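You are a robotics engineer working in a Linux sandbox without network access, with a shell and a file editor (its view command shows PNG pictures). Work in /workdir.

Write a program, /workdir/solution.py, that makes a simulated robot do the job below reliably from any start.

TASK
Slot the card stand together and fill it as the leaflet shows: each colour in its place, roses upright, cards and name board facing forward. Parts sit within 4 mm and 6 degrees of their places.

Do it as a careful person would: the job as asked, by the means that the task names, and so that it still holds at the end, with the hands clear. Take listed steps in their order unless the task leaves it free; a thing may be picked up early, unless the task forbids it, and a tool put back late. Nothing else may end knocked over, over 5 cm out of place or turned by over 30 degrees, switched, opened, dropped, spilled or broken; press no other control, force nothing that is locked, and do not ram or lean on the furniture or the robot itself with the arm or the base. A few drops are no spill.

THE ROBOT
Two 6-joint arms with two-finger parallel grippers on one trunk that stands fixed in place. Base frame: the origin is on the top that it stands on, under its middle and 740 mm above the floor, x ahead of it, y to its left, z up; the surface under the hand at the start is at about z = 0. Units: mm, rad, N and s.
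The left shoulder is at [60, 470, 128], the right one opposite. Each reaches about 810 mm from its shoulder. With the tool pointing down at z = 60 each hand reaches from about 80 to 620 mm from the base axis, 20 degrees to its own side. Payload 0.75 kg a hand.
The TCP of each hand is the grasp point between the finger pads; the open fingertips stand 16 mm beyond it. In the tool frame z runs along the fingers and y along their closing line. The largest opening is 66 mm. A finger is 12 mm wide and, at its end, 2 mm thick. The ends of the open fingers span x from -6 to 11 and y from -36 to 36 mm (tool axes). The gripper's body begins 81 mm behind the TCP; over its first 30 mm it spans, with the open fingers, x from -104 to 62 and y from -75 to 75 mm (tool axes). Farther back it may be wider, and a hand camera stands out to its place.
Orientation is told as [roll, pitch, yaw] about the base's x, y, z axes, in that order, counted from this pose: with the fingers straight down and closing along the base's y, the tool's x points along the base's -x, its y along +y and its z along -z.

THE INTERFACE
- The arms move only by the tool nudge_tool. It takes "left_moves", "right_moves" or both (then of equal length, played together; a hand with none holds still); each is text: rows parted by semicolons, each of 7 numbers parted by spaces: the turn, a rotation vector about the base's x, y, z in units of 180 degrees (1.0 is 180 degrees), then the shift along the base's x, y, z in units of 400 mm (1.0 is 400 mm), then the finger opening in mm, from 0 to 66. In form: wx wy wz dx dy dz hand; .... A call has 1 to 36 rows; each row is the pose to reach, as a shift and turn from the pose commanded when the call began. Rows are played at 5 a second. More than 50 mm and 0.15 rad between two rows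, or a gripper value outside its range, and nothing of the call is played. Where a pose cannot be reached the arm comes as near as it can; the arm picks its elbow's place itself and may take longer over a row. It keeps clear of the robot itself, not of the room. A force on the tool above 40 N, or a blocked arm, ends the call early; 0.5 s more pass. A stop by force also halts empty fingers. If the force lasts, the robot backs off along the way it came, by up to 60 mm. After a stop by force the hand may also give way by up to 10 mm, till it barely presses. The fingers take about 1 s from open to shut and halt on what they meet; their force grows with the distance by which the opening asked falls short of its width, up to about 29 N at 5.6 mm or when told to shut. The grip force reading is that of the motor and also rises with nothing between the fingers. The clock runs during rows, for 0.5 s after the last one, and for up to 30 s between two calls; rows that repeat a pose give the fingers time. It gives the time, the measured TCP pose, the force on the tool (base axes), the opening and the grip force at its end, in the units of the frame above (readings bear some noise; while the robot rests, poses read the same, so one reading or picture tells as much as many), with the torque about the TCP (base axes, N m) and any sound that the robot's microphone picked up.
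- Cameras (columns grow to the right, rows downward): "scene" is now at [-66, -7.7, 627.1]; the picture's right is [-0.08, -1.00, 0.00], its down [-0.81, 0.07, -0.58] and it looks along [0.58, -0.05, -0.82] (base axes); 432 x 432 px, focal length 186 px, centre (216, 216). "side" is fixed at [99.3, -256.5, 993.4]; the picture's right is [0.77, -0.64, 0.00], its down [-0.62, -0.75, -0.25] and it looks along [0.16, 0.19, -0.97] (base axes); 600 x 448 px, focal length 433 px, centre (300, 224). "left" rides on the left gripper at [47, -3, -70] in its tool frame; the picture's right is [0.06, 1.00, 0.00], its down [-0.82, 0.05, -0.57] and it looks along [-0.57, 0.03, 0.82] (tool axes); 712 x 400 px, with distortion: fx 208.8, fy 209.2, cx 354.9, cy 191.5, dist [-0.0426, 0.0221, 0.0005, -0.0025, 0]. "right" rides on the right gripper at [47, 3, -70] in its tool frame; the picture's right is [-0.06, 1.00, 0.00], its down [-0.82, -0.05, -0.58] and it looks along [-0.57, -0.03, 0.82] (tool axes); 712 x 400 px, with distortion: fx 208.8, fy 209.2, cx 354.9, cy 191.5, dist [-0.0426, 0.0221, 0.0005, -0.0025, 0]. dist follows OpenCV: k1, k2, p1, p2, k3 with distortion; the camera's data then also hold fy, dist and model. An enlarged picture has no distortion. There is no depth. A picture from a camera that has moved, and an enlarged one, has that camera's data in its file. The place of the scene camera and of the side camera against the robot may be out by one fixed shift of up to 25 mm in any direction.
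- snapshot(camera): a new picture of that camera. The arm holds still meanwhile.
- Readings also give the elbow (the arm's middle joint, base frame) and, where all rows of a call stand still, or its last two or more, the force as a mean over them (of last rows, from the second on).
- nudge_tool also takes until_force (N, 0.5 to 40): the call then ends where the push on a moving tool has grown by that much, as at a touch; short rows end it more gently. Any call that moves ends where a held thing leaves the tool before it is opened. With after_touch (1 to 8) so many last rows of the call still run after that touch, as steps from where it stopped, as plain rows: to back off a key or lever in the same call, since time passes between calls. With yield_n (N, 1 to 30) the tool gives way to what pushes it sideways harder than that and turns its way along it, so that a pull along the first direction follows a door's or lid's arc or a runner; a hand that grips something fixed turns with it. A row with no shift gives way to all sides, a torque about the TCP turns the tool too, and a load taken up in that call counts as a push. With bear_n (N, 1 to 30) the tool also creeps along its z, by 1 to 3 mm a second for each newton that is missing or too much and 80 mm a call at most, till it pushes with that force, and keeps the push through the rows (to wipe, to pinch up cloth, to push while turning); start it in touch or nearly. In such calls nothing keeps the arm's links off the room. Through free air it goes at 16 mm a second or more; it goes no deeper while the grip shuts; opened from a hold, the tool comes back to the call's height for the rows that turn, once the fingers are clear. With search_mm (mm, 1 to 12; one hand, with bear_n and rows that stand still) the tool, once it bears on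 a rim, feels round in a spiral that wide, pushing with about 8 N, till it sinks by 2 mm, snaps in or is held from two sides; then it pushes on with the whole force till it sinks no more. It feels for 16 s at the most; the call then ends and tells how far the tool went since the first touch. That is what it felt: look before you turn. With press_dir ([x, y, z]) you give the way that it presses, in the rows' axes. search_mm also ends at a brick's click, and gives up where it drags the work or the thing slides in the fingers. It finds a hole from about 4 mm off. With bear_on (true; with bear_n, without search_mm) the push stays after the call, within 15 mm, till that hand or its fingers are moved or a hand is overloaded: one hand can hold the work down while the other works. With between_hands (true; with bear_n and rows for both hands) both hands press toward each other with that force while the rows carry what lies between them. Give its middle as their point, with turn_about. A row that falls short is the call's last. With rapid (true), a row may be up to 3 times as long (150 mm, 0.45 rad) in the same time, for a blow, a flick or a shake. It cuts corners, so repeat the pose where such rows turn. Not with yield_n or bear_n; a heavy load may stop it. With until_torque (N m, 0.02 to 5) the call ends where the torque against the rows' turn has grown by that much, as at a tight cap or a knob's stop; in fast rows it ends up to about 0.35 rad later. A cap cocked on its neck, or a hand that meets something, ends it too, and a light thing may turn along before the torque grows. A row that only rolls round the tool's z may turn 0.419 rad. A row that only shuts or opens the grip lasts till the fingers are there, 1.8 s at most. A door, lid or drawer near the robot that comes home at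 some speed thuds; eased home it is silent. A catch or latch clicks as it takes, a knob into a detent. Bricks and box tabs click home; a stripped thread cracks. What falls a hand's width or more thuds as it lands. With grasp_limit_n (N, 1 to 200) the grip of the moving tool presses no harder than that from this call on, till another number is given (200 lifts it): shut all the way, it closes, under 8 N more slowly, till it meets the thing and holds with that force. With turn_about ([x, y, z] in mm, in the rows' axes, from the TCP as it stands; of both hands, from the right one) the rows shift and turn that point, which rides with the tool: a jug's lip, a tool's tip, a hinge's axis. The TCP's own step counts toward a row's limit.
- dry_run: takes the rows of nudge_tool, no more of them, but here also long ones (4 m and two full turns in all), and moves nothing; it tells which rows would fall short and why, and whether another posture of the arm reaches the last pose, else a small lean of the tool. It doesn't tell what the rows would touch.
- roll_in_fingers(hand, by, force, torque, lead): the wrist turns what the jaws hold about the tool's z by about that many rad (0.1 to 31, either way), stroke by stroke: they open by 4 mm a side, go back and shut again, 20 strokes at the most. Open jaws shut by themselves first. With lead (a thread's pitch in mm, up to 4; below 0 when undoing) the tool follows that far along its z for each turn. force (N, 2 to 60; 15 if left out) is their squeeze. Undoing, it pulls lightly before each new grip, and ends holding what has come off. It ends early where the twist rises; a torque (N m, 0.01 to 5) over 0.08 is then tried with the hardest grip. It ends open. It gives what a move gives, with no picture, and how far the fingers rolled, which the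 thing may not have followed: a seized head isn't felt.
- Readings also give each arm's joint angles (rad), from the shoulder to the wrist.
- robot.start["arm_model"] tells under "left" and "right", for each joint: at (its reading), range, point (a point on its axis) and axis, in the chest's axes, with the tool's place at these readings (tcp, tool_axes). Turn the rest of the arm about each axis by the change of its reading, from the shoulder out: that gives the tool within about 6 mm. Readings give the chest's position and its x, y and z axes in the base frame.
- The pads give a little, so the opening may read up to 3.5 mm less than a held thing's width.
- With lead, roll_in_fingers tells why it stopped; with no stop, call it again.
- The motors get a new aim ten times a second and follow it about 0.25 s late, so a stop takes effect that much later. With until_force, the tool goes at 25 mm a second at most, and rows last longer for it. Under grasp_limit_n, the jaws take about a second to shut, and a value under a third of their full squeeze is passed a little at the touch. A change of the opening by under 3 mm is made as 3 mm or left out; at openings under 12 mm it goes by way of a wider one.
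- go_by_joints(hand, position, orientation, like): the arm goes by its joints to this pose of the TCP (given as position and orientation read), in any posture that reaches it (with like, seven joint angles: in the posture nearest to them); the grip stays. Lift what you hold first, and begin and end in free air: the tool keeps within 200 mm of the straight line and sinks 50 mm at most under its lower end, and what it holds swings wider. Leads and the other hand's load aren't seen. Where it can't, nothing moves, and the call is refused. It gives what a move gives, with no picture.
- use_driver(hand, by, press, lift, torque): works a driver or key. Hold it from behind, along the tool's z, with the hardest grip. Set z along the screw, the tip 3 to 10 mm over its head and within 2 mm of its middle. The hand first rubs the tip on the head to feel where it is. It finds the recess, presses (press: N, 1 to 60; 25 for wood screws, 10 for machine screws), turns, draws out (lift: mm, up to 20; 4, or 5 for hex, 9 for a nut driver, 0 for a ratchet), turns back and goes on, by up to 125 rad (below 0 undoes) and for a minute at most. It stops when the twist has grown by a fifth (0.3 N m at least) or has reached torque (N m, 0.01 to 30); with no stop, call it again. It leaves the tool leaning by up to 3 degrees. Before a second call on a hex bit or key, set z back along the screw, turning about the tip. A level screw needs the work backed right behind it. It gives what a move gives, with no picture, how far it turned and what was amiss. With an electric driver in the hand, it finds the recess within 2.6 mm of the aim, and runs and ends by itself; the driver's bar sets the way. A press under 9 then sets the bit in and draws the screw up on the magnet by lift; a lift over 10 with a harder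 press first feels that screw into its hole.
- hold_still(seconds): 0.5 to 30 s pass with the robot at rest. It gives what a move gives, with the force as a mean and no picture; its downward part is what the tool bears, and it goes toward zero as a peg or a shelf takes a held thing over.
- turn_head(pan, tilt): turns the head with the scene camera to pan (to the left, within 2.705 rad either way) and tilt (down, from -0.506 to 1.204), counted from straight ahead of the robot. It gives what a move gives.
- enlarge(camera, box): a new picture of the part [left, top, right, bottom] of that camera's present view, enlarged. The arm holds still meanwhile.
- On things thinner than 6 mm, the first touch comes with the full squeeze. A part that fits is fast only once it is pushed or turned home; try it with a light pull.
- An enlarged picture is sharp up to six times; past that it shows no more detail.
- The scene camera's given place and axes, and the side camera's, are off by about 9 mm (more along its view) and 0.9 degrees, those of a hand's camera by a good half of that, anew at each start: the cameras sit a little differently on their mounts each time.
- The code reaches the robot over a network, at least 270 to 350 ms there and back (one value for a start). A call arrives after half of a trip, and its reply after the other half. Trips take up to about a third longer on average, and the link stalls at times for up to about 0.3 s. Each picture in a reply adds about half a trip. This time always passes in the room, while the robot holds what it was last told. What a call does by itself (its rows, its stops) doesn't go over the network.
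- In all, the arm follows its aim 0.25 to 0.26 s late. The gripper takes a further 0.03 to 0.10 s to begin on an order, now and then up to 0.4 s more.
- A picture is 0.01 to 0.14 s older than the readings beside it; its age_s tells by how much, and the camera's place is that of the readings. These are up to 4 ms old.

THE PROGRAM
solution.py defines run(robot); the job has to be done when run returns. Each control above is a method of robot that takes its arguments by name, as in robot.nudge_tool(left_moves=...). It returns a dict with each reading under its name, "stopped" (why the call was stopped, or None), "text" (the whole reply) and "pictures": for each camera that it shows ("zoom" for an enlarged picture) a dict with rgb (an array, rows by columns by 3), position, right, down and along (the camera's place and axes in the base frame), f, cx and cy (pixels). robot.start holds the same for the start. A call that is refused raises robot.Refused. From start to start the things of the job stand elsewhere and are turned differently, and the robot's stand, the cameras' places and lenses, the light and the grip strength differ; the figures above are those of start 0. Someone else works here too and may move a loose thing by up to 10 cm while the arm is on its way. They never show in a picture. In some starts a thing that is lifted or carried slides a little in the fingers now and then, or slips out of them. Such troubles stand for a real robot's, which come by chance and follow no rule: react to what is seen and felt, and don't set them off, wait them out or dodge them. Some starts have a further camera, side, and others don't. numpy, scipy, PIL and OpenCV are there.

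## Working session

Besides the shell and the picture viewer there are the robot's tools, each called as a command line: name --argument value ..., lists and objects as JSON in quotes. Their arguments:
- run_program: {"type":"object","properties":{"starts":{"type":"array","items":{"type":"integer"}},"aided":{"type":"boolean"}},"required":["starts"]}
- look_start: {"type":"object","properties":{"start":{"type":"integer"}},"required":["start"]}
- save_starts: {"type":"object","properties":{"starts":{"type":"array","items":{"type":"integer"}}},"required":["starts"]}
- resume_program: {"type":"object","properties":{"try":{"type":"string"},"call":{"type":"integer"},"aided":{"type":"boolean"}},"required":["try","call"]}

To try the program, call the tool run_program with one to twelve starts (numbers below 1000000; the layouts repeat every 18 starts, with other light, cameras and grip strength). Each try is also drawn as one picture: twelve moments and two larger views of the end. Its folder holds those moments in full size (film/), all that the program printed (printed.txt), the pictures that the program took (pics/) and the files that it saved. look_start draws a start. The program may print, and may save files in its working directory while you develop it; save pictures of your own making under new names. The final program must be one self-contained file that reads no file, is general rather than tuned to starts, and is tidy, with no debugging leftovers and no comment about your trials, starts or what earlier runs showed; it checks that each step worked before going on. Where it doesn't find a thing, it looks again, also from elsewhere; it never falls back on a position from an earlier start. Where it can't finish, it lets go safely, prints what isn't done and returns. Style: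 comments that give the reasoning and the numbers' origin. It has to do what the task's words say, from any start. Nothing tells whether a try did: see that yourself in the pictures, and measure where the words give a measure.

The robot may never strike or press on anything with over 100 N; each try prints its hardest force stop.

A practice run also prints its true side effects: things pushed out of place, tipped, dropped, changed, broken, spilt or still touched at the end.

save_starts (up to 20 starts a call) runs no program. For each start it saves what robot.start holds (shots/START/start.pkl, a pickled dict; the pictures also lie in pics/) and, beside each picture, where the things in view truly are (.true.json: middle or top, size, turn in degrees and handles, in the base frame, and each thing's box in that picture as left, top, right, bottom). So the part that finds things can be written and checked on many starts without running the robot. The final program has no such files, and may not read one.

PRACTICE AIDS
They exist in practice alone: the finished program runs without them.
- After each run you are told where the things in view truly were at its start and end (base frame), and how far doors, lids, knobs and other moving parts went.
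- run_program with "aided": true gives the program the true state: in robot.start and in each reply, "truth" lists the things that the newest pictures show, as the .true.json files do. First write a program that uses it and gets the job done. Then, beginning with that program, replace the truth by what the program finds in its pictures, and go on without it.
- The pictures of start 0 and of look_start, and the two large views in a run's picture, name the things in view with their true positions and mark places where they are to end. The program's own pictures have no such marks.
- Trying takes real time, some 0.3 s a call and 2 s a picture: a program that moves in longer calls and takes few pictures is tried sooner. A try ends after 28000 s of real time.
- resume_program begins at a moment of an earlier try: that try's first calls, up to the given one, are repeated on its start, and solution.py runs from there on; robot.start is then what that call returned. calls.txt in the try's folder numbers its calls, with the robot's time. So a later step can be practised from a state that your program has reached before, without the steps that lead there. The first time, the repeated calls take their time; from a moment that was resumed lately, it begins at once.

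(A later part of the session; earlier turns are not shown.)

View /workdir/pics/a.png

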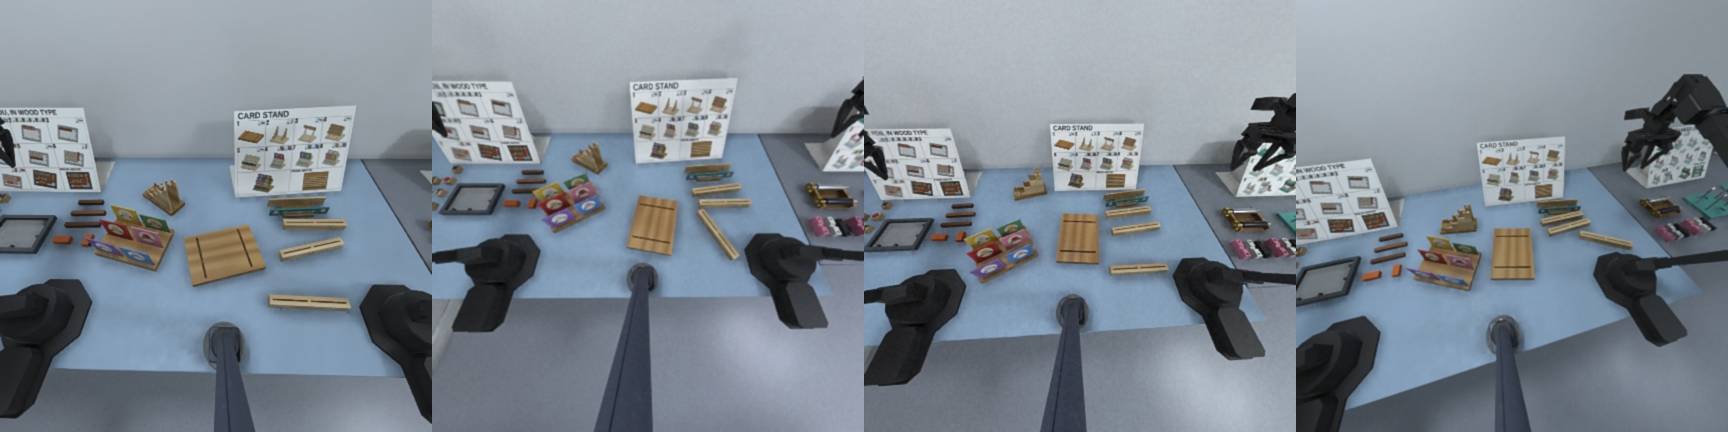

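```bash
cd /workdir/dev; ls -la; wc -l p*.py; cat p1_geom.py p2_parts.py
```

```text
total 312
drwxr-xr-x 2 agent agent  4096 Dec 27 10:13 .
drwxr-xr-x 9 agent agent  4096 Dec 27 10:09 ..
-rw-r--r-- 1 agent agent   935 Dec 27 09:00 an1.py
-rw-r--r-- 1 agent agent  1923 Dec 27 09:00 an2.py
-rw-r--r-- 1 agent agent   896 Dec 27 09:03 an3.py
-rw-r--r-- 1 agent agent  1455 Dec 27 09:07 an4.py
-rw-r--r-- 1 agent agent  1012 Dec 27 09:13 dbg.py
-rw-r--r-- 1 agent agent   954 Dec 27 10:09 dbg2.py
-rw-r--r-- 1 agent agent  2450 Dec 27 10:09 h_dev.py
-rw-r--r-- 1 agent agent  1151 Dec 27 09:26 he.pkl
-rw-r--r-- 1 agent agent  1039 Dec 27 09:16 kin.py
-rwxr-xr-x 1 agent agent   112 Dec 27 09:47 mk.sh
-rw-r--r-- 1 agent agent  9432 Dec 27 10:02 p1_geom.py
-rw-r--r-- 1 agent agent  4133 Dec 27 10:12 p2_parts.py
-rw-r--r-- 1 agent agent 19020 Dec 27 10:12 p3_vision.py
-rw-r--r-- 1 agent agent 12937 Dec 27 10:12 p4_arm.py
-rw-r--r-- 1 agent agent 13916 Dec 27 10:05 p5_plan.py
-rw-r--r-- 1 agent agent  4359 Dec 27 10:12 p6_find.py
-rw-r--r-- 1 agent agent  1889 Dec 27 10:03 p7_job.py
-rw-r--r-- 1 agent agent   751 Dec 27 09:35 plot.py
-rw-r--r-- 1 agent agent 87625 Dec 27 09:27 poses.pkl
-rw-r--r-- 1 agent agent  2559 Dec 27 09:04 rect.py
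-rwxr-xr-x 1 agent agent   317 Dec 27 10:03 run.sh
-rw-r--r-- 1 agent agent  1947 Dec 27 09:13 t1.py
-rw-r--r-- 1 agent agent  1208 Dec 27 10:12 t10.py
-rw-r--r-- 1 agent agent  1770 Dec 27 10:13 t11.py
-rw-r--r-- 1 agent agent  1151 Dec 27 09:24 t2.py
-rw-r--r-- 1 agent agent  2942 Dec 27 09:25 t3.py
-rw-r--r-- 1 agent agent  3508 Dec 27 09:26 t4.py
-rw-r--r-- 1 agent agent  1700 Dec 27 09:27 t5.py
-rw-r--r-- 1 agent agent  1490 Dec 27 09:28 t6.py
-rw-r--r-- 1 agent agent  2084 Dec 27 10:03 t7.py
-rw-r--r-- 1 agent agent  1137 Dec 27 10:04 t8.py
-rw-r--r-- 1 agent agent   595 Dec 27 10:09 t9.py
-rw-r--r-- 1 agent agent  1716 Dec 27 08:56 x1.py
-rw-r--r-- 1 agent agent   760 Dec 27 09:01 x2.py
-rw-r--r-- 1 agent agent  1416 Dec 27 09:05 x3.py
-rw-r--r-- 1 agent agent  2298 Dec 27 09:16 x4.py
-rw-r--r-- 1 agent agent   575 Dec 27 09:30 x5.py
-rw-r--r-- 1 agent agent  1118 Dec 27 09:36 x6.py
-rw-r--r-- 1 agent agent  3902 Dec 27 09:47 x7.py
-rw-r--r-- 1 agent agent   725 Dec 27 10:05 x8.py
-rw-r--r-- 1 agent agent  2067 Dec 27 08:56 x_common.py
  241 p1_geom.py
   83 p2_parts.py
  377 p3_vision.py
  255 p4_arm.py
  274 p5_plan.py
   78 p6_find.py
   30 p7_job.py
   10 plot.py
 1348 total
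import functools
import itertools
from dataclasses import dataclass

import cv2
import numpy as np
from scipy.sparse.csgraph import dijkstra
from scipy.spatial.transform import Rotation

cv2.setNumThreads(1)
DEG = np.pi / 180
UP = np.array([0.0, 0, 1])


# ----------------------------------------------------------------------------
# Poses (4 x 4 matrices, mm)
# ----------------------------------------------------------------------------

def turn(vector):
    return cv2.Rodrigues(np.asarray(vector, float))[0]


def turn_vector(matrix):
    return Rotation.from_matrix(matrix[:3, :3]).as_rotvec()


def pose(place=(0, 0, 0), rotation=(0, 0, 0)):
    """The pose with this place and rotation (a matrix or a rotation vector)."""
    out = np.eye(4)
    out[:3, :3] = rotation if np.ndim(rotation) == 2 else turn(rotation)
    out[:3, 3] = place
    return out


def flat(x, y, yaw, z=0.0):
    return pose((x, y, z), (0, 0, yaw))


def inv(p):
    return pose(-p[:3, :3].T @ p[:3, 3], p[:3, :3].T)


def apply(p, points):
    return np.asarray(points, float) @ p[:3, :3].T + p[:3, 3]


def carried(poses, pieces):
    """Pieces (m, 8, 3) at each of n poses: (n, m, 8, 3)."""
    return pieces @ np.swapaxes(poses[:, None, :3, :3], -1, -2) + poses[:, None, None, :3, 3]


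def shifted(p, shift):
    return pose(shift) @ p


def backed(tool, far):
    """A tool pose drawn back along its fingers."""
    return tool @ pose((0, 0, -far))


def twist(p):
    return np.r_[p[:3, 3], turn_vector(p)]


def adjoint(p):
    """Carries a small shift and turn from a pose's own axes into those it is given in."""
    out = np.zeros((6, 6))
    x, y, z = p[:3, 3]
    out[:3, :3] = out[3:, 3:] = p[:3, :3]
    out[:3, 3:] = np.array([[0, -z, y], [z, 0, -x], [-y, x, 0]]) @ p[:3, :3]
    return out


def yaw_of(p):
    return np.arctan2(p[1, 0], p[0, 0])


def unit(v):
    return v / np.maximum(np.linalg.norm(v, axis=-1, keepdims=True), 1e-9)


def between(a, b, share):
    """The pose that lies this share of the way from a to b."""
    step = turn_vector(b[:3, :3] @ a[:3, :3].T)
    return pose(a[:3, 3] + share * (b[:3, 3] - a[:3, 3]), turn(share * step) @ a[:3, :3])


# ----------------------------------------------------------------------------
# Shapes: unions of convex six-sided pieces
# ----------------------------------------------------------------------------

CORNER_BITS = np.array(list(itertools.product((0, 1), repeat=3)))
PIECE_EDGES = [(a, a | bit) for a in range(8) for bit in (1, 2, 4) if not a & bit]


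def taper(low, high, z0, z1):
    """A piece with the section low = (x0, x1, y0, y1) at z0 and high at z1."""
    return np.array([[(low, high)[k][i], (low, high)[k][2 + j], (z0, z1)[k]]
                     for i, j, k in CORNER_BITS], float)


def box(x0, x1, y0, y1, z0, z1):
    return taper((x0, x1, y0, y1), (x0, x1, y0, y1), z0, z1)


def planes_of(piece):
    """Outward normals and offsets of the six sides."""
    planes = []
    for axis, end in itertools.product(range(3), (0, 1)):
        side = piece[CORNER_BITS[:, axis] == end]
        normal = unit(np.cross(side[3] - side[0], side[2] - side[1]))
        normal *= np.sign(normal @ (side.mean(0) - piece.mean(0)))
        planes.append([*normal, normal @ side.mean(0)])
    return np.array(planes)


def carve(block, cuts):
    """The boxes that are left of a block when the cuts are taken out of it."""
    left = [tuple(block)]
    for cut in cuts:
        rests = []
        for rest in left:
            rest = list(rest)
            if any(cut[i] >= rest[i + 1] or cut[i + 1] <= rest[i] for i in (0, 2, 4)):
                rests.append(rest)
                continue
            for i in (4, 2, 0):
                if cut[i] > rest[i]:
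                    rests.append(rest[:i + 1] + [cut[i]] + rest[i + 2:])
                    rest[i] = cut[i]
                if cut[i + 1] < rest[i + 1]:
                    rests.append(rest[:i] + [cut[i + 1]] + rest[i + 1:])
                    rest[i + 1] = cut[i + 1]
        left = rests
    return [box(*rest) for rest in left]


class Shape:
    """The outline is what pictures are fitted to, the solid what the arms keep clear of."""

    def __init__(self, pieces, hollows=(), outline=True):
        self.pieces = np.array(pieces)
        self.planes = np.array([planes_of(piece) for piece in pieces])
        self.low = self.pieces.min((0, 1))
        self.high = self.pieces.max((0, 1))
        self.corners = box(*np.c_[self.low, self.high].ravel())
        self.hull = planes_of(self.corners)[None]
        self.hollows = np.reshape(hollows, (-1, 3, 2))
        self.solid = self.pieces
        self.edges = self.find_edges() if outline else np.zeros((0, 2, 3))

    def distance(self, points):
        """How far points lie outside (never too much), below 0 inside."""
        heights = points @ self.planes[..., :3].reshape(-1, 3).T - self.planes[..., 3].ravel()
        return heights.reshape(len(points), -1, 6).max(2).min(1)

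    def find_edges(self):
        """The creases of the union: stretches of the pieces' edges round which
        the solid fills neither half of a small ring nor all of it."""
        ring = (np.arange(16) + 0.5) * np.pi / 8
        lines = {}
        for piece in self.pieces:
            for a, b in piece[PIECE_EDGES]:
                along = unit(b - a)
                across = unit(np.cross(along, np.eye(3)[np.argmin(abs(along))]))
                circle = 0.1 * (np.outer(np.cos(ring), across) + np.outer(np.sin(ring), np.cross(along, across)))
                foot = a - (a @ along) * along
                marks = np.unique(np.clip(self.pieces.reshape(-1, 3) @ along, a @ along, b @ along).round(2))
                for start, end in zip(marks, marks[1:]):
                    filled = (self.distance(foot + (start + end) / 2 * along + circle) < 1e-6).sum()
                    if filled not in (8, 16):
                        lines.setdefault(tuple(np.r_[foot, along].round(3) + 0.0), []).append([start, end])
        edges = []
        for line, spans in lines.items():
            joined = []
            for start, end in sorted(spans):
                if joined and start <= joined[-1][1] + 0.01:
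                    joined[-1][1] = max(end, joined[-1][1])
                else:
                    joined.append([start, end])
            edges += [line[:3] + np.outer(span, line[3:]) for span in joined if span[1] - span[0] > 2]
        return np.array(edges)

    def cast(self, origin, rays):
        """Where rays from one origin first meet the shape: their length factors
        (inf for a miss) and the normals there."""
        reach = np.full(len(rays), np.inf)
        normals = np.zeros((len(rays), 3))
        within = ((origin >= self.low) & (origin <= self.high)).all()
        near = np.flatnonzero(np.isfinite(enter(self.hull, origin, rays)[0][:, 0]) | within)
        if len(near):
            lengths, sides = enter(self.planes, origin, rays[near])
            first = lengths.argmin(1)
            rows = np.arange(len(near))
            reach[near] = lengths[rows, first]
            normals[near] = self.planes[first, sides[rows, first], :3]
        return reach, normals


def enter(planes, origin, rays):
    """For each ray and convex piece: where it goes in, and through which side."""
    slopes = (rays @ planes[..., :3].reshape(-1, 3).T).reshape(len(rays), -1, 6)
    slopes[slopes == 0] = 1e-12
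    crossings = (planes[..., 3] - planes[..., :3] @ origin) / slopes
    inward = np.where(slopes < 0, crossings, -np.inf)
    first = inward.max(2)
    last = np.where(slopes > 0, crossings, np.inf).min(2)
    return np.where((first <= last) & (first > 0), first, np.inf), inward.argmax(2)


def slotted(width, depth, height, slots=(), notches=()):
    """A block on its bottom centre. Slots (x, y, length, width, depth) are cut
    from above, notches (x, width, depth) from below and right across."""
    cuts = [(x - a / 2, x + a / 2, y - b / 2, y + b / 2, height - d, height + 1) for x, y, a, b, d in slots]
    under = [(x - a / 2, x + a / 2, -depth, depth, -1, d) for x, a, d in notches]
    shape = Shape(carve((-width / 2, width / 2, -depth / 2, depth / 2, 0, height), cuts + under), cuts)
    shape.solid = shape.corners[None]
    return shape


def gaps(a, b):
    """How far apart convex pieces a[i] and b[i] are at the least, by the best separating axis."""
    edges = [piece[:, [4, 2, 1]] - piece[:, :1] for piece in (a, b)]
    fans = edges + [piece[:, [3, 5, 6]] - piece[:, 7:] for piece in (a, b)]
    axes = [np.cross(fan, np.roll(fan, 1, 1)) for fan in fans]
    axes.append(np.cross(edges[0][:, :, None], edges[1][:, None]).reshape(-1, 9, 3))
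    axes = np.swapaxes(unit(np.concatenate(axes, 1) + 1e-6 * UP), 1, 2)
    a, b = a @ axes, b @ axes
    return np.maximum(b.min(1) - a.max(1), a.min(1) - b.max(1)).max(1)


def clearance(moving, fixed, most=45.0):
    """For pieces (n, m, 8, 3), the gap to the nearest of the fixed pieces: (n, m)."""
    out = np.full(moving.shape[:2], most)
    low, high = moving.min(2)[:, :, None], moving.max(2)[:, :, None]
    for first in range(0, len(moving), 40):
        rows = slice(first, first + 40)
        apart = np.maximum(low[rows] - fixed.max(1), fixed.min(1) - high[rows]).max(-1)
        n, m, k = np.nonzero(apart < most)
        np.minimum.at(out[rows], (n, m), np.maximum(gaps(moving[rows][n, m], fixed[k]), apart[n, m, k]))
    return out


# ----------------------------------------------------------------------------
# The kit. Sizes are measured from close-up pictures of the parts. Every part has
# its origin at its bottom centre and the stand's axes: x to the right as seen
# from the front, y from the front to the back, z up.
# ----------------------------------------------------------------------------

PANEL_X = 70.0      # the panels, and all notches that take them, are at +-70
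JOINT = 6.8         # width of a slot or notch for a 6 mm board
CARD_X = 50.2       # middles of the two card slots of a ledge
CARD_DEPTH = 18.0
BASE_TOP = 19.0
PANEL_FOOT = 6.0    # floor of the base's slots


def stepped_panel():
    """The side panel as columns (front, back, height); posts have a 1 mm bevel."""
    seats = [(-62.4, -55.6, 20), (-49.6, -22.8, 24), (-17.0, 9.8, 54), (15.6, 42.4, 84), (51.0, 57.8, 102)]
    posts = [(-70, -62.4, 32), (-55.6, -49.6, 32), (-22.8, -17.0, 62), (9.8, 15.6, 92),
             (42.4, 51.0, 118), (57.8, 70, 118)]
    pieces = [box(-3, 3, a, b, 0, top) for a, b, top in seats]
    for a, b, top in posts:
        pieces.append(box(-3, 3, a, b, 0, top - 1))
        pieces.append(taper((-3, 3, a, b), (-2, 2, a + 1, b - 1), top - 1, top))
    shape = Shape(pieces)
    shape.solid = np.array([box(-3, 3, a, b, 0, top) for a, b, top in seats + posts])
    return shape


def notches(depth):
    return [(x, JOINT, depth) for x in (-PANEL_X, PANEL_X)]


BASE = slotted(224, 162, BASE_TOP, [(x, 0, JOINT, 142, BASE_TOP - PANEL_FOOT) for x in (-PANEL_X, PANEL_X)])
PANEL = stepped_panel()
RAIL = slotted(208, 6, 40, notches=notches(14))
BOARD = slotted(208, 6, 32, notches=notches(6))
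LEDGE = slotted(208, 26, 30, [(x, 0, 92.4, 4.4, CARD_DEPTH) for x in (-CARD_X, CARD_X)], notches(7))
CARD = slotted(90, 3, 90)

# The three blocks in which the parts stand ready.
PANEL_BLOCK = slotted(72, 160, 16, [(x, 0, 7.5, 144, 11) for x in (-22, 22)])
BOARD_BLOCK = slotted(110, 68, 13, [(0, y, 112, 7.5, 8) for y in (-21, 21)])
CARD_BLOCK = slotted(212, 148, 20, [(x, y, 94, 4.4, 15) for x in (-54, 54) for y in (-60, 0, 60)])

# The leaflet, on the middle of its lower edge; it leans back on a foot.
LEAFLET = Shape([taper((-210, 210, 0, 2), (-210, 210, 96, 98), 0, 265)])
LEAFLET.solid = np.array([taper((-210, 210, 0, 193), (-210, 210, 96, 193), 0, 265)])

# Colours (RGB) of faces that look up, in a picture in which the table has TABLE.
TABLE = np.array([125.0, 150, 175])
PALE_WOOD, DARK_WOOD, TEAL, BLACK = (205, 175, 125), (180, 130, 75), (45, 125, 118), (30, 31, 34)
PAPER = (290, 290, 290)
CARD_COLOURS = {"purple": (135, 90, 175), "red": (175, 45, 50), "blue": (70, 125, 195),
                "green": (75, 150, 80), "pink": (215, 125, 155), "yellow": (210, 175, 45)}

# A finger in tool axes, its inner face at y = 0: a wedge whose 10 x 1.6 mm end lies
# 16 mm beyond the TCP. Slopes are from the outlines in the hand cameras' pictures.
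TIP_Z = 16.0
TIP = np.array([3.6, 0, TIP_Z])
WIDEST = 66.0


def finger_section(up):
    return -1.4 - 0.37 * up, 8.6 + 0.19 * up, 0.1 * up, 1.6 + 0.47 * up


FINGER_WEDGE = taper(finger_section(48), finger_section(0), TIP_Z - 48, TIP_Z)
FINGER_ROOT = [taper((-28, 28, 6.5, 27), finger_section(48), -48, TIP_Z - 48), box(-26, 28, 6.5, 27, -81, -48)]
FINGERS = {side: Shape([FINGER_WEDGE * [1, side, 1]]) for side in (1, -1)}
FINGER_ROOTS = {side: Shape([piece * [1, side, 1] for piece in FINGER_ROOT], outline=False) for side in (1, -1)}
# Behind the fingers: their rail, the camera housings on either side, and the wrist.
PALM = Shape([box(-38, 32, -75, 75, -122, -81), box(-120, -38, -26, 26, -140, -81),
              box(32, 62, -20, 20, -122, -81), box(-45, 40, -38, 38, -225, -122)], outline=False)
FOREARM = Shape([box(-30, 30, -32, 32, -35, 320)], outline=False)
UPPER_ARM = Shape([box(-25, 40, -42, 42, 0, 320)], outline=False)


def hand_pieces(width):
    """Both fingers at this opening, and the palm, in tool axes."""
    fingers = [np.r_[FINGERS[side].solid, FINGER_ROOTS[side].solid] + (0, side * width / 2, 0) for side in (1, -1)]
    return np.concatenate(fingers + [PALM.solid])
```

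```bash
cd /workdir/dev; cat p3_vision.py
```

```text
# ----------------------------------------------------------------------------
# Vision: the known shapes are fitted to the edges in the pictures. Cameras, hands
# and parts are frames in one tree, with one joint covariance (a Kalman filter).
# ----------------------------------------------------------------------------

def spread(mm, degrees):
    """Standard deviations of a pose: one number or three for each half."""
    return np.r_[np.broadcast_to(mm, 3), np.broadcast_to(degrees, 3) * DEG]


class Frame:
    def __init__(self, name, parent, local, shape=None, colour=BLACK):
        self.name, self.parent, self.local = name, parent, local
        self.shape, self.colour = shape, np.array(colour, float)
        self.free = []      # which of its three shifts and three turns are unknowns
        self.slot = None    # their rows of the covariance

    @property
    def world(self):
        return self.local if self.parent is None else self.parent.world @ self.local

    def chain(self):
        return [self] + ([] if self.parent is None else self.parent.chain())


class Lens:
    """A pinhole camera on a frame of the model."""

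    def __init__(self, camera, size, focal, centre):
        self.camera, self.size, self.focal, self.centre = camera, size, focal, centre

    def project(self, points):
        """Pixels of points that are given in the camera's frame."""
        return points[..., :2] / np.maximum(points[..., 2:], 1e-3) * self.focal + self.centre

    def rays(self, pixels):
        return np.c_[(pixels - self.centre) / self.focal, np.ones(len(pixels))]

    def inside(self, pixels, margin=3):
        return ((pixels >= margin) & (pixels < self.size - 1 - margin)).all(-1)

    def window(self, points):
        """The corner and size of the part of the picture that shows these points."""
        local = apply(inv(self.camera.world), points)
        pixels = np.clip(self.project(local), 0, self.size)
        # Enlarging gains nothing past six times.
        size = self.size * np.clip((np.ptp(pixels, axis=0) / self.size).max() * 1.05, 1 / 6, 1)
        return np.clip((pixels.min(0) + pixels.max(0) - size) / 2, 0, self.size - size), size

    def zoomed(self, points):
        corner, size = self.window(points)
        scale = self.size / size
        return Lens(self.camera, self.size, self.focal * scale, (self.centre - corner) * scale)


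class View(Lens):
    """An enlarged picture; these have no distortion."""

    def __init__(self, picture, camera):
        # Pixel centres are at whole numbers here, and half a pixel further in the camera's data.
        super().__init__(camera, np.array(picture["rgb"].shape[1::-1]),
                         np.array([picture["f"], picture.get("fy", picture["f"])], float),
                         np.array([picture["cx"], picture["cy"]]) - 0.5)
        self.rgb = picture["rgb"]
        self.image = cv2.GaussianBlur(self.rgb.astype(np.float32), (0, 0), 0.7)

    def colours(self, pixels):
        grid = pixels.reshape(len(pixels), -1, 2).astype(np.float32)
        out = cv2.remap(self.image, grid, None, cv2.INTER_LINEAR, borderMode=cv2.BORDER_REPLICATE)
        return out.reshape(pixels.shape[:-1] + (3,))


def tones(rgb):
    """Log colours with brightness played down, since shadows change it and leave the hue."""
    logs = np.log(rgb + 12)
    return logs - 0.7 * logs.mean(-1, keepdims=True)


class Samples:
    """Points on visible edges, as arrays with one row for each."""

    def __init__(self, **arrays):
        self.__dict__.update(arrays)

    def __len__(self):
        return len(self.pixel)

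    def __getitem__(self, rows):
        return Samples(**{key: value[rows] for key, value in self.__dict__.items()})


class Model:
    """All frames, how well each is known, and the fit to pictures."""

    def __init__(self):
        self.frames = []
        self.covariance = np.zeros((0, 0))
        self.random = np.random.default_rng(0)

    def add(self, frame, sigma=None, free=range(6)):
        self.frames.append(frame)
        if sigma is not None:
            count = len(self.covariance)
            frame.free, frame.slot = list(free), slice(count, count + len(free))
            self.covariance = np.pad(self.covariance, (0, len(free)))
            self.loosen(frame, sigma)
        return frame

    def loosen(self, frame, sigma, about=np.eye(4)):
        """Allow for a frame having moved, by shifts and turns of a pose that rides on it."""
        root = (adjoint(about) * sigma)[frame.free]
        self.covariance[frame.slot, frame.slot] += root @ root.T

    def fade(self, frame, keep, sigma, rest=np.eye(4)):
        """Let a frame's offset from its place of rest partly die away, and a new one arise."""
        frame.local = between(rest, frame.local, keep)
        self.covariance[frame.slot] *= keep
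        self.covariance[:, frame.slot] *= keep
        self.loosen(frame, sigma * np.sqrt(1 - keep ** 2))

    def reset(self, frame, parent, local, sigma, about=np.eye(4)):
        """Hang a frame anew, forgetting what was known of it."""
        frame.parent, frame.local = parent, local
        self.covariance[frame.slot] = 0
        self.covariance[:, frame.slot] = 0
        self.loosen(frame, sigma, about)

    def state(self):
        return [(frame, frame.parent, frame.local) for frame in self.frames], self.covariance.copy()

    def restore(self, state):
        for frame, parent, local in state[0]:
            frame.parent, frame.local = parent, local
        self.covariance = state[1].copy()

    def displace(self, state, change):
        for frame, _, local in state[0]:
            if frame.slot is not None:
                step = np.zeros(6)
                step[frame.free] = change[frame.slot]
                frame.local = local @ pose(step[:3], step[3:])

    def motion(self, frame, observer):
        """How the unknowns move a frame against an observer: 6 rows (shift of the
        observer's origin and turn, in its axes) by one column for each unknown."""
        out = np.zeros((6, len(self.covariance)))
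        to_observer = inv(observer.world)
        for sign, chain in ((1, frame.chain()), (-1, observer.chain())):
            for link in chain:
                if link.slot is not None:
                    seen = to_observer @ link.world
                    out[:, link.slot] += sign * adjoint(seen)[:, link.free]
        return out

    def doubt(self, frame, other):
        """Standard deviations of a frame's pose against another, in its own axes."""
        rows = self.motion(other, frame)
        return np.sqrt(np.diag(rows @ self.covariance @ rows.T))

    def trace(self, view, rays):
        """Depth and expected colour along rays of a view."""
        camera = view.camera.world
        depth = np.full(len(rays), np.inf)
        colour = np.tile(TABLE, (len(rays), 1))
        for body in self.frames:
            if body.shape is None:
                continue
            placed = body.world
            local = inv(placed) @ camera
            directions = rays @ local[:3, :3].T
            reach, normals = body.shape.cast(local[:3, 3], directions)
            hit = np.flatnonzero(reach < depth)
            if len(hit):
                depth[hit] = reach[hit]
                # The light comes from above: upright faces have about 0.62 of a top's brightness.
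                shade = 0.62 + 0.38 * np.clip(normals[hit] @ placed[2, :3], -0.5, 1)
                points = local[:3, 3] + reach[hit, None] * directions[hit] + 0.05 * normals[hit]
                for hollow in body.shape.hollows:
                    within = ((points > hollow[:, 0]) & (points < hollow[:, 1])).all(1)
                    shade[within & (points[:, 2] < body.shape.high[2])] = 0.3
                colour[hit] = shade[:, None] * body.colour
        return depth, colour

    def samples(self, view, bodies, spacing=7.0, most=12):
        """Points on the edges of the bodies that this view should show."""
        to_camera = inv(view.camera.world)
        found = []
        for index, body in enumerate(bodies):
            edges = apply(to_camera @ body.world, body.shape.edges)
            # Spread the points evenly over the stretch of each edge that is in the picture.
            shares = np.linspace(0, 1, 33)
            dense = edges[:, :1] + shares[:, None] * (edges[:, 1:] - edges[:, :1])
            pixels = view.project(dense)
            shown = view.inside(pixels) & (dense[..., 2] > 15)
            first, last = shown.argmax(1), 32 - shown[:, ::-1].argmax(1)
            rows = np.arange(len(edges))
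            a, b = dense[rows, first], dense[rows, last]
            line = pixels[rows, last] - pixels[rows, first]
            length = np.linalg.norm(line, axis=1) * shown.any(1)
            counts = np.where(length < 5, 0, np.clip(length / spacing, 1, most)).astype(int)
            edge = np.repeat(rows, counts)
            share = (np.arange(len(edge)) - np.repeat(counts.cumsum() - counts, counts) + 0.5) / counts[edge]
            share = share * a[edge, 2] / (share * a[edge, 2] + (1 - share) * b[edge, 2])
            found.append((a[edge] + share[:, None] * (b - a)[edge], unit(line[edge]), np.full(len(edge), index),
                          np.clip(length[edge] / counts[edge] * 0.3, 1, 4), counts[edge]))
        point, along, owner, stretch, count = (np.concatenate(column) for column in zip(*found))
        normal = along[:, ::-1] * [-1, 1]
        out = Samples(point=point, pixel=view.project(point), normal=normal, owner=owner, stretch=stretch,
                      weight=np.minimum(1, np.sqrt(3 / count)))
        if not len(out):
            return out
        out = out[self.trace(view, view.rays(out.pixel))[0] > out.point[:, 2] - 0.7]
        if not len(out):
            return out
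        sides = self.trace(view, view.rays(np.r_[out.pixel + 1.5 * out.normal, out.pixel - 1.5 * out.normal]))
        ahead, behind = np.split(sides[1], 2)
        out.contrast = tones(ahead) - tones(behind)
        # Where both sides have the same colour there may be no edge to see.
        return out[np.linalg.norm(out.contrast, axis=1) > 0.06]

    def jacobian(self, view, bodies, samples):
        """Pixels by which each unknown moves each sample across its edge."""
        scaled = samples.normal * view.focal / samples.point[:, 2:]
        gradient = np.c_[scaled, -(scaled * samples.point[:, :2]).sum(1) / samples.point[:, 2]]
        lever = np.c_[gradient, np.cross(samples.point, gradient)]
        out = np.zeros((len(samples), len(self.covariance)))
        for index in np.unique(samples.owner):
            rows = samples.owner == index
            out[rows] = lever[rows] @ self.motion(bodies[index], view.camera)
        return out

    def foreseen(self, lens, bodies, noise):
        """The covariance that would be left if the bodies' edges were seen where they are
        expected, give or take so many pixels."""
        samples = self.samples(lens, bodies, spacing=14, most=6)
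        if not len(samples):
            return self.covariance
        plain = np.minimum(1, np.linalg.norm(samples.contrast, axis=1) / 0.4)
        rows = self.jacobian(lens, bodies, samples) * (plain * np.sqrt(samples.weight) / noise)[:, None]
        return np.linalg.solve(np.eye(len(rows.T)) + self.covariance @ rows.T @ rows, self.covariance)

    def fit(self, views, bodies, groups=None):
        """Fit to views taken with nothing moved in between. Groups of bodies are
        searched for in turn, each narrowing the search for the next; then all are
        polished together. Gives {body: (share of its samples that match, their number)}."""
        state = self.state()
        prior = self.covariance
        change = np.zeros(len(prior))
        evidence = {}

        def posterior(items):
            information = sum((item[0] for item in items), 0 * prior)
            covariance = np.linalg.solve(np.eye(len(prior)) + prior @ information, prior)
            covariance = (covariance + covariance.T) / 2
            return covariance @ sum((item[1] for item in items), 0 * change), covariance

        def solve():
            change[:], self.covariance = posterior(evidence.values())
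            self.displace(state, change)

        def gather(view, group, samples, rows, offset, weight):
            for index, body in enumerate(group):
                weighted = rows.T * (weight * (samples.owner == index))
                evidence[view, body] = weighted @ rows, weighted @ (offset + rows @ change)

        for view in views:
            for group in groups or [bodies]:
                for _ in range(3):
                    samples = self.samples(view, group)
                    if len(samples) < 6:
                        break
                    rows = self.jacobian(view, group, samples)
                    mean, known = posterior([item for (seen, body), item in evidence.items()
                                             if seen is not view or body not in group])
                    offset, weight = search(view, samples, rows, mean - change, known, self.random)
                    before = change.copy()
                    gather(view, group, samples, rows, offset, weight)
                    solve()
                    if np.percentile(abs(rows @ (change - before)), 90) < 4:
                        break
        for tolerance in (1.6, 1.0):
            quality = {body: np.zeros(2) for body in bodies}
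            for view in views:
                samples = self.samples(view, bodies)
                if not len(samples):
                    continue
                places, strengths = edge_candidates(view, samples, 5)
                offset, match = nearest(places, strengths, np.zeros(len(samples)), tolerance)
                gather(view, bodies, samples, self.jacobian(view, bodies, samples), offset,
                       match * samples.weight / EDGE_NOISE ** 2)
                for index, body in enumerate(bodies):
                    rows = samples.owner == index
                    quality[body] += (match[rows] > 0.2).sum(), rows.sum()
            solve()
        return {body: (hits / max(count, 1), int(count)) for body, (hits, count) in quality.items()}


EDGE_NOISE = 0.8    # px; more than one sample scatters by, since neighbours err alike


def edge_candidates(view, samples, reach, keep=6):
    """Colour steps across each sample's edge, within reach pixels: where they are,
    and how well (0 to 1) each suits the step that is expected there."""
    steps = np.arange(-reach - 3, reach + 4)
    along = samples.normal[:, ::-1] * [1, -1] * samples.stretch[:, None]
    pixels = samples.pixel[:, None] + steps[:, None] * samples.normal[:, None]
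    profile = sum(view.colours(pixels + k * along[:, None]) for k in (-1, -0.5, 0, 0.5, 1)) / 5
    slope = np.linalg.norm(profile[:, 2:] - profile[:, :-2], axis=2)
    left, middle, right = slope[:, 1:-3], slope[:, 2:-2], slope[:, 3:-1]
    peak = (middle >= left) & (middle > right) & view.inside(pixels[:, 3:-3], 2)
    places = steps[3:-3] + 0.5 * (right - left) / np.maximum(2 * middle - left - right, 1e-6) * peak
    shades = tones(profile)
    step = shades[:, 5:-1] - shades[:, 1:-5]
    agreement = (unit(step) * unit(samples.contrast)[:, None]).sum(2)
    # Steps under about 6 grey levels are grain, of the wood or of the camera.
    strengths = peak * middle ** 2 / (middle ** 2 + 80) * np.clip(0.35 + 0.85 * agreement, 0.03, 1)
    best = np.argsort(-strengths, axis=1)[:, :keep]
    return np.take_along_axis(places, best, 1), np.take_along_axis(strengths, best, 1)


def nearest(places, strengths, expected, tolerance):
    """For each sample the candidate that best suits the expected place, and how well."""
    misses = (places - expected[..., None]) / np.expand_dims(tolerance, -1)
    matches = strengths / (1 + misses ** 2 / 2) ** 2
    best = matches.argmax(-1)[..., None]
    return (np.take_along_axis(np.broadcast_to(places, matches.shape), best, -1)[..., 0],
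            np.take_along_axis(matches, best, -1)[..., 0])


def search(view, samples, rows, mean, covariance, random, crowd=160):
    """Tell which picture edge belongs to which sample where the pose is too
    uncertain to take the nearest. Many guesses each tie a few random samples to
    edges; the guess that explains most of the other samples wins."""
    used = np.flatnonzero(abs(rows).max(0) > 0)
    sizes, axes = np.linalg.eigh(covariance[np.ix_(used, used)])
    full = rows[:, used] @ (axes * np.sqrt(np.maximum(sizes, 0)))
    sizes, axes = np.linalg.eigh(full.T @ full)
    count = int(np.clip((sizes > 0.1 * len(rows)).sum(), 1, 12))
    modes = full @ axes[:, -count:]
    centre = rows @ mean
    sigma = np.linalg.norm(full, axis=1)
    noise = np.sqrt(0.8 + np.maximum(sigma ** 2 - (modes ** 2).sum(1), 0))
    reach = int(np.clip(np.percentile(abs(centre) + 3 * sigma, 90), 5, 60))
    places, strengths = edge_candidates(view, samples, reach, keep=4 + reach // 6)
    places = places - centre[:, None]
    guesses = np.zeros((crowd, count))
    doubts = np.tile(np.eye(count), (crowd, 1, 1))
    judges = random.permutation(len(rows))[:200]

    def scores(guesses, tolerance, rows):
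        match = nearest(places[rows], strengths[rows], guesses @ modes[rows].T, tolerance * noise[rows])[1]
        return match @ samples.weight[rows] * len(modes) / len(match.T) - 0.7 * (guesses ** 2).sum(1)

    for stage in range(3 if reach > 8 else 1):
        for _ in range(count + 2):
            pick = random.choice(len(rows), crowd, p=samples.weight / samples.weight.sum())
            gain = np.einsum("hij,hj->hi", doubts, modes[pick])
            variance = (gain * modes[pick]).sum(1) + noise[pick] ** 2
            misses = places[pick] - (guesses * modes[pick]).sum(1)[:, None]
            odds = strengths[pick] ** 2 * np.exp(-misses ** 2 / (2 * variance[:, None]))
            choice = (np.c_[odds, np.full(crowd, 0.04)] / random.exponential(size=(crowd, odds.shape[1] + 1))).argmax(1)
            tied = choice < odds.shape[1]
            share = gain * (tied / variance)[:, None]
            guesses += share * misses[np.arange(crowd), choice * tied, None]
            doubts -= share[:, :, None] * gain[:, None]
        best = np.argsort(-scores(guesses, (2.5, 1.8, 1.4)[stage], judges))[:crowd // 4]
        guesses, doubts = np.tile(guesses[best], (4, 1)), np.tile(doubts[best], (4, 1, 1))
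    guesses = np.r_[guesses[:12], np.zeros((1, count))]
    for tolerance in (2.0, 1.5, 1.2):
        offset, match = nearest(places, strengths, guesses @ modes.T, tolerance * noise)
        weighted = modes.T * (match * samples.weight / noise ** 2)[:, None]
        guesses = np.linalg.solve(weighted @ modes + np.eye(count), weighted @ offset[..., None])[..., 0]
    winner = guesses[scores(guesses, 1.0, slice(None)).argmax()]
    offset, match = nearest(places, strengths, modes @ winner, 1.2 * noise)
    return offset + centre, match * samples.weight / (1.5 * noise) ** 2
```

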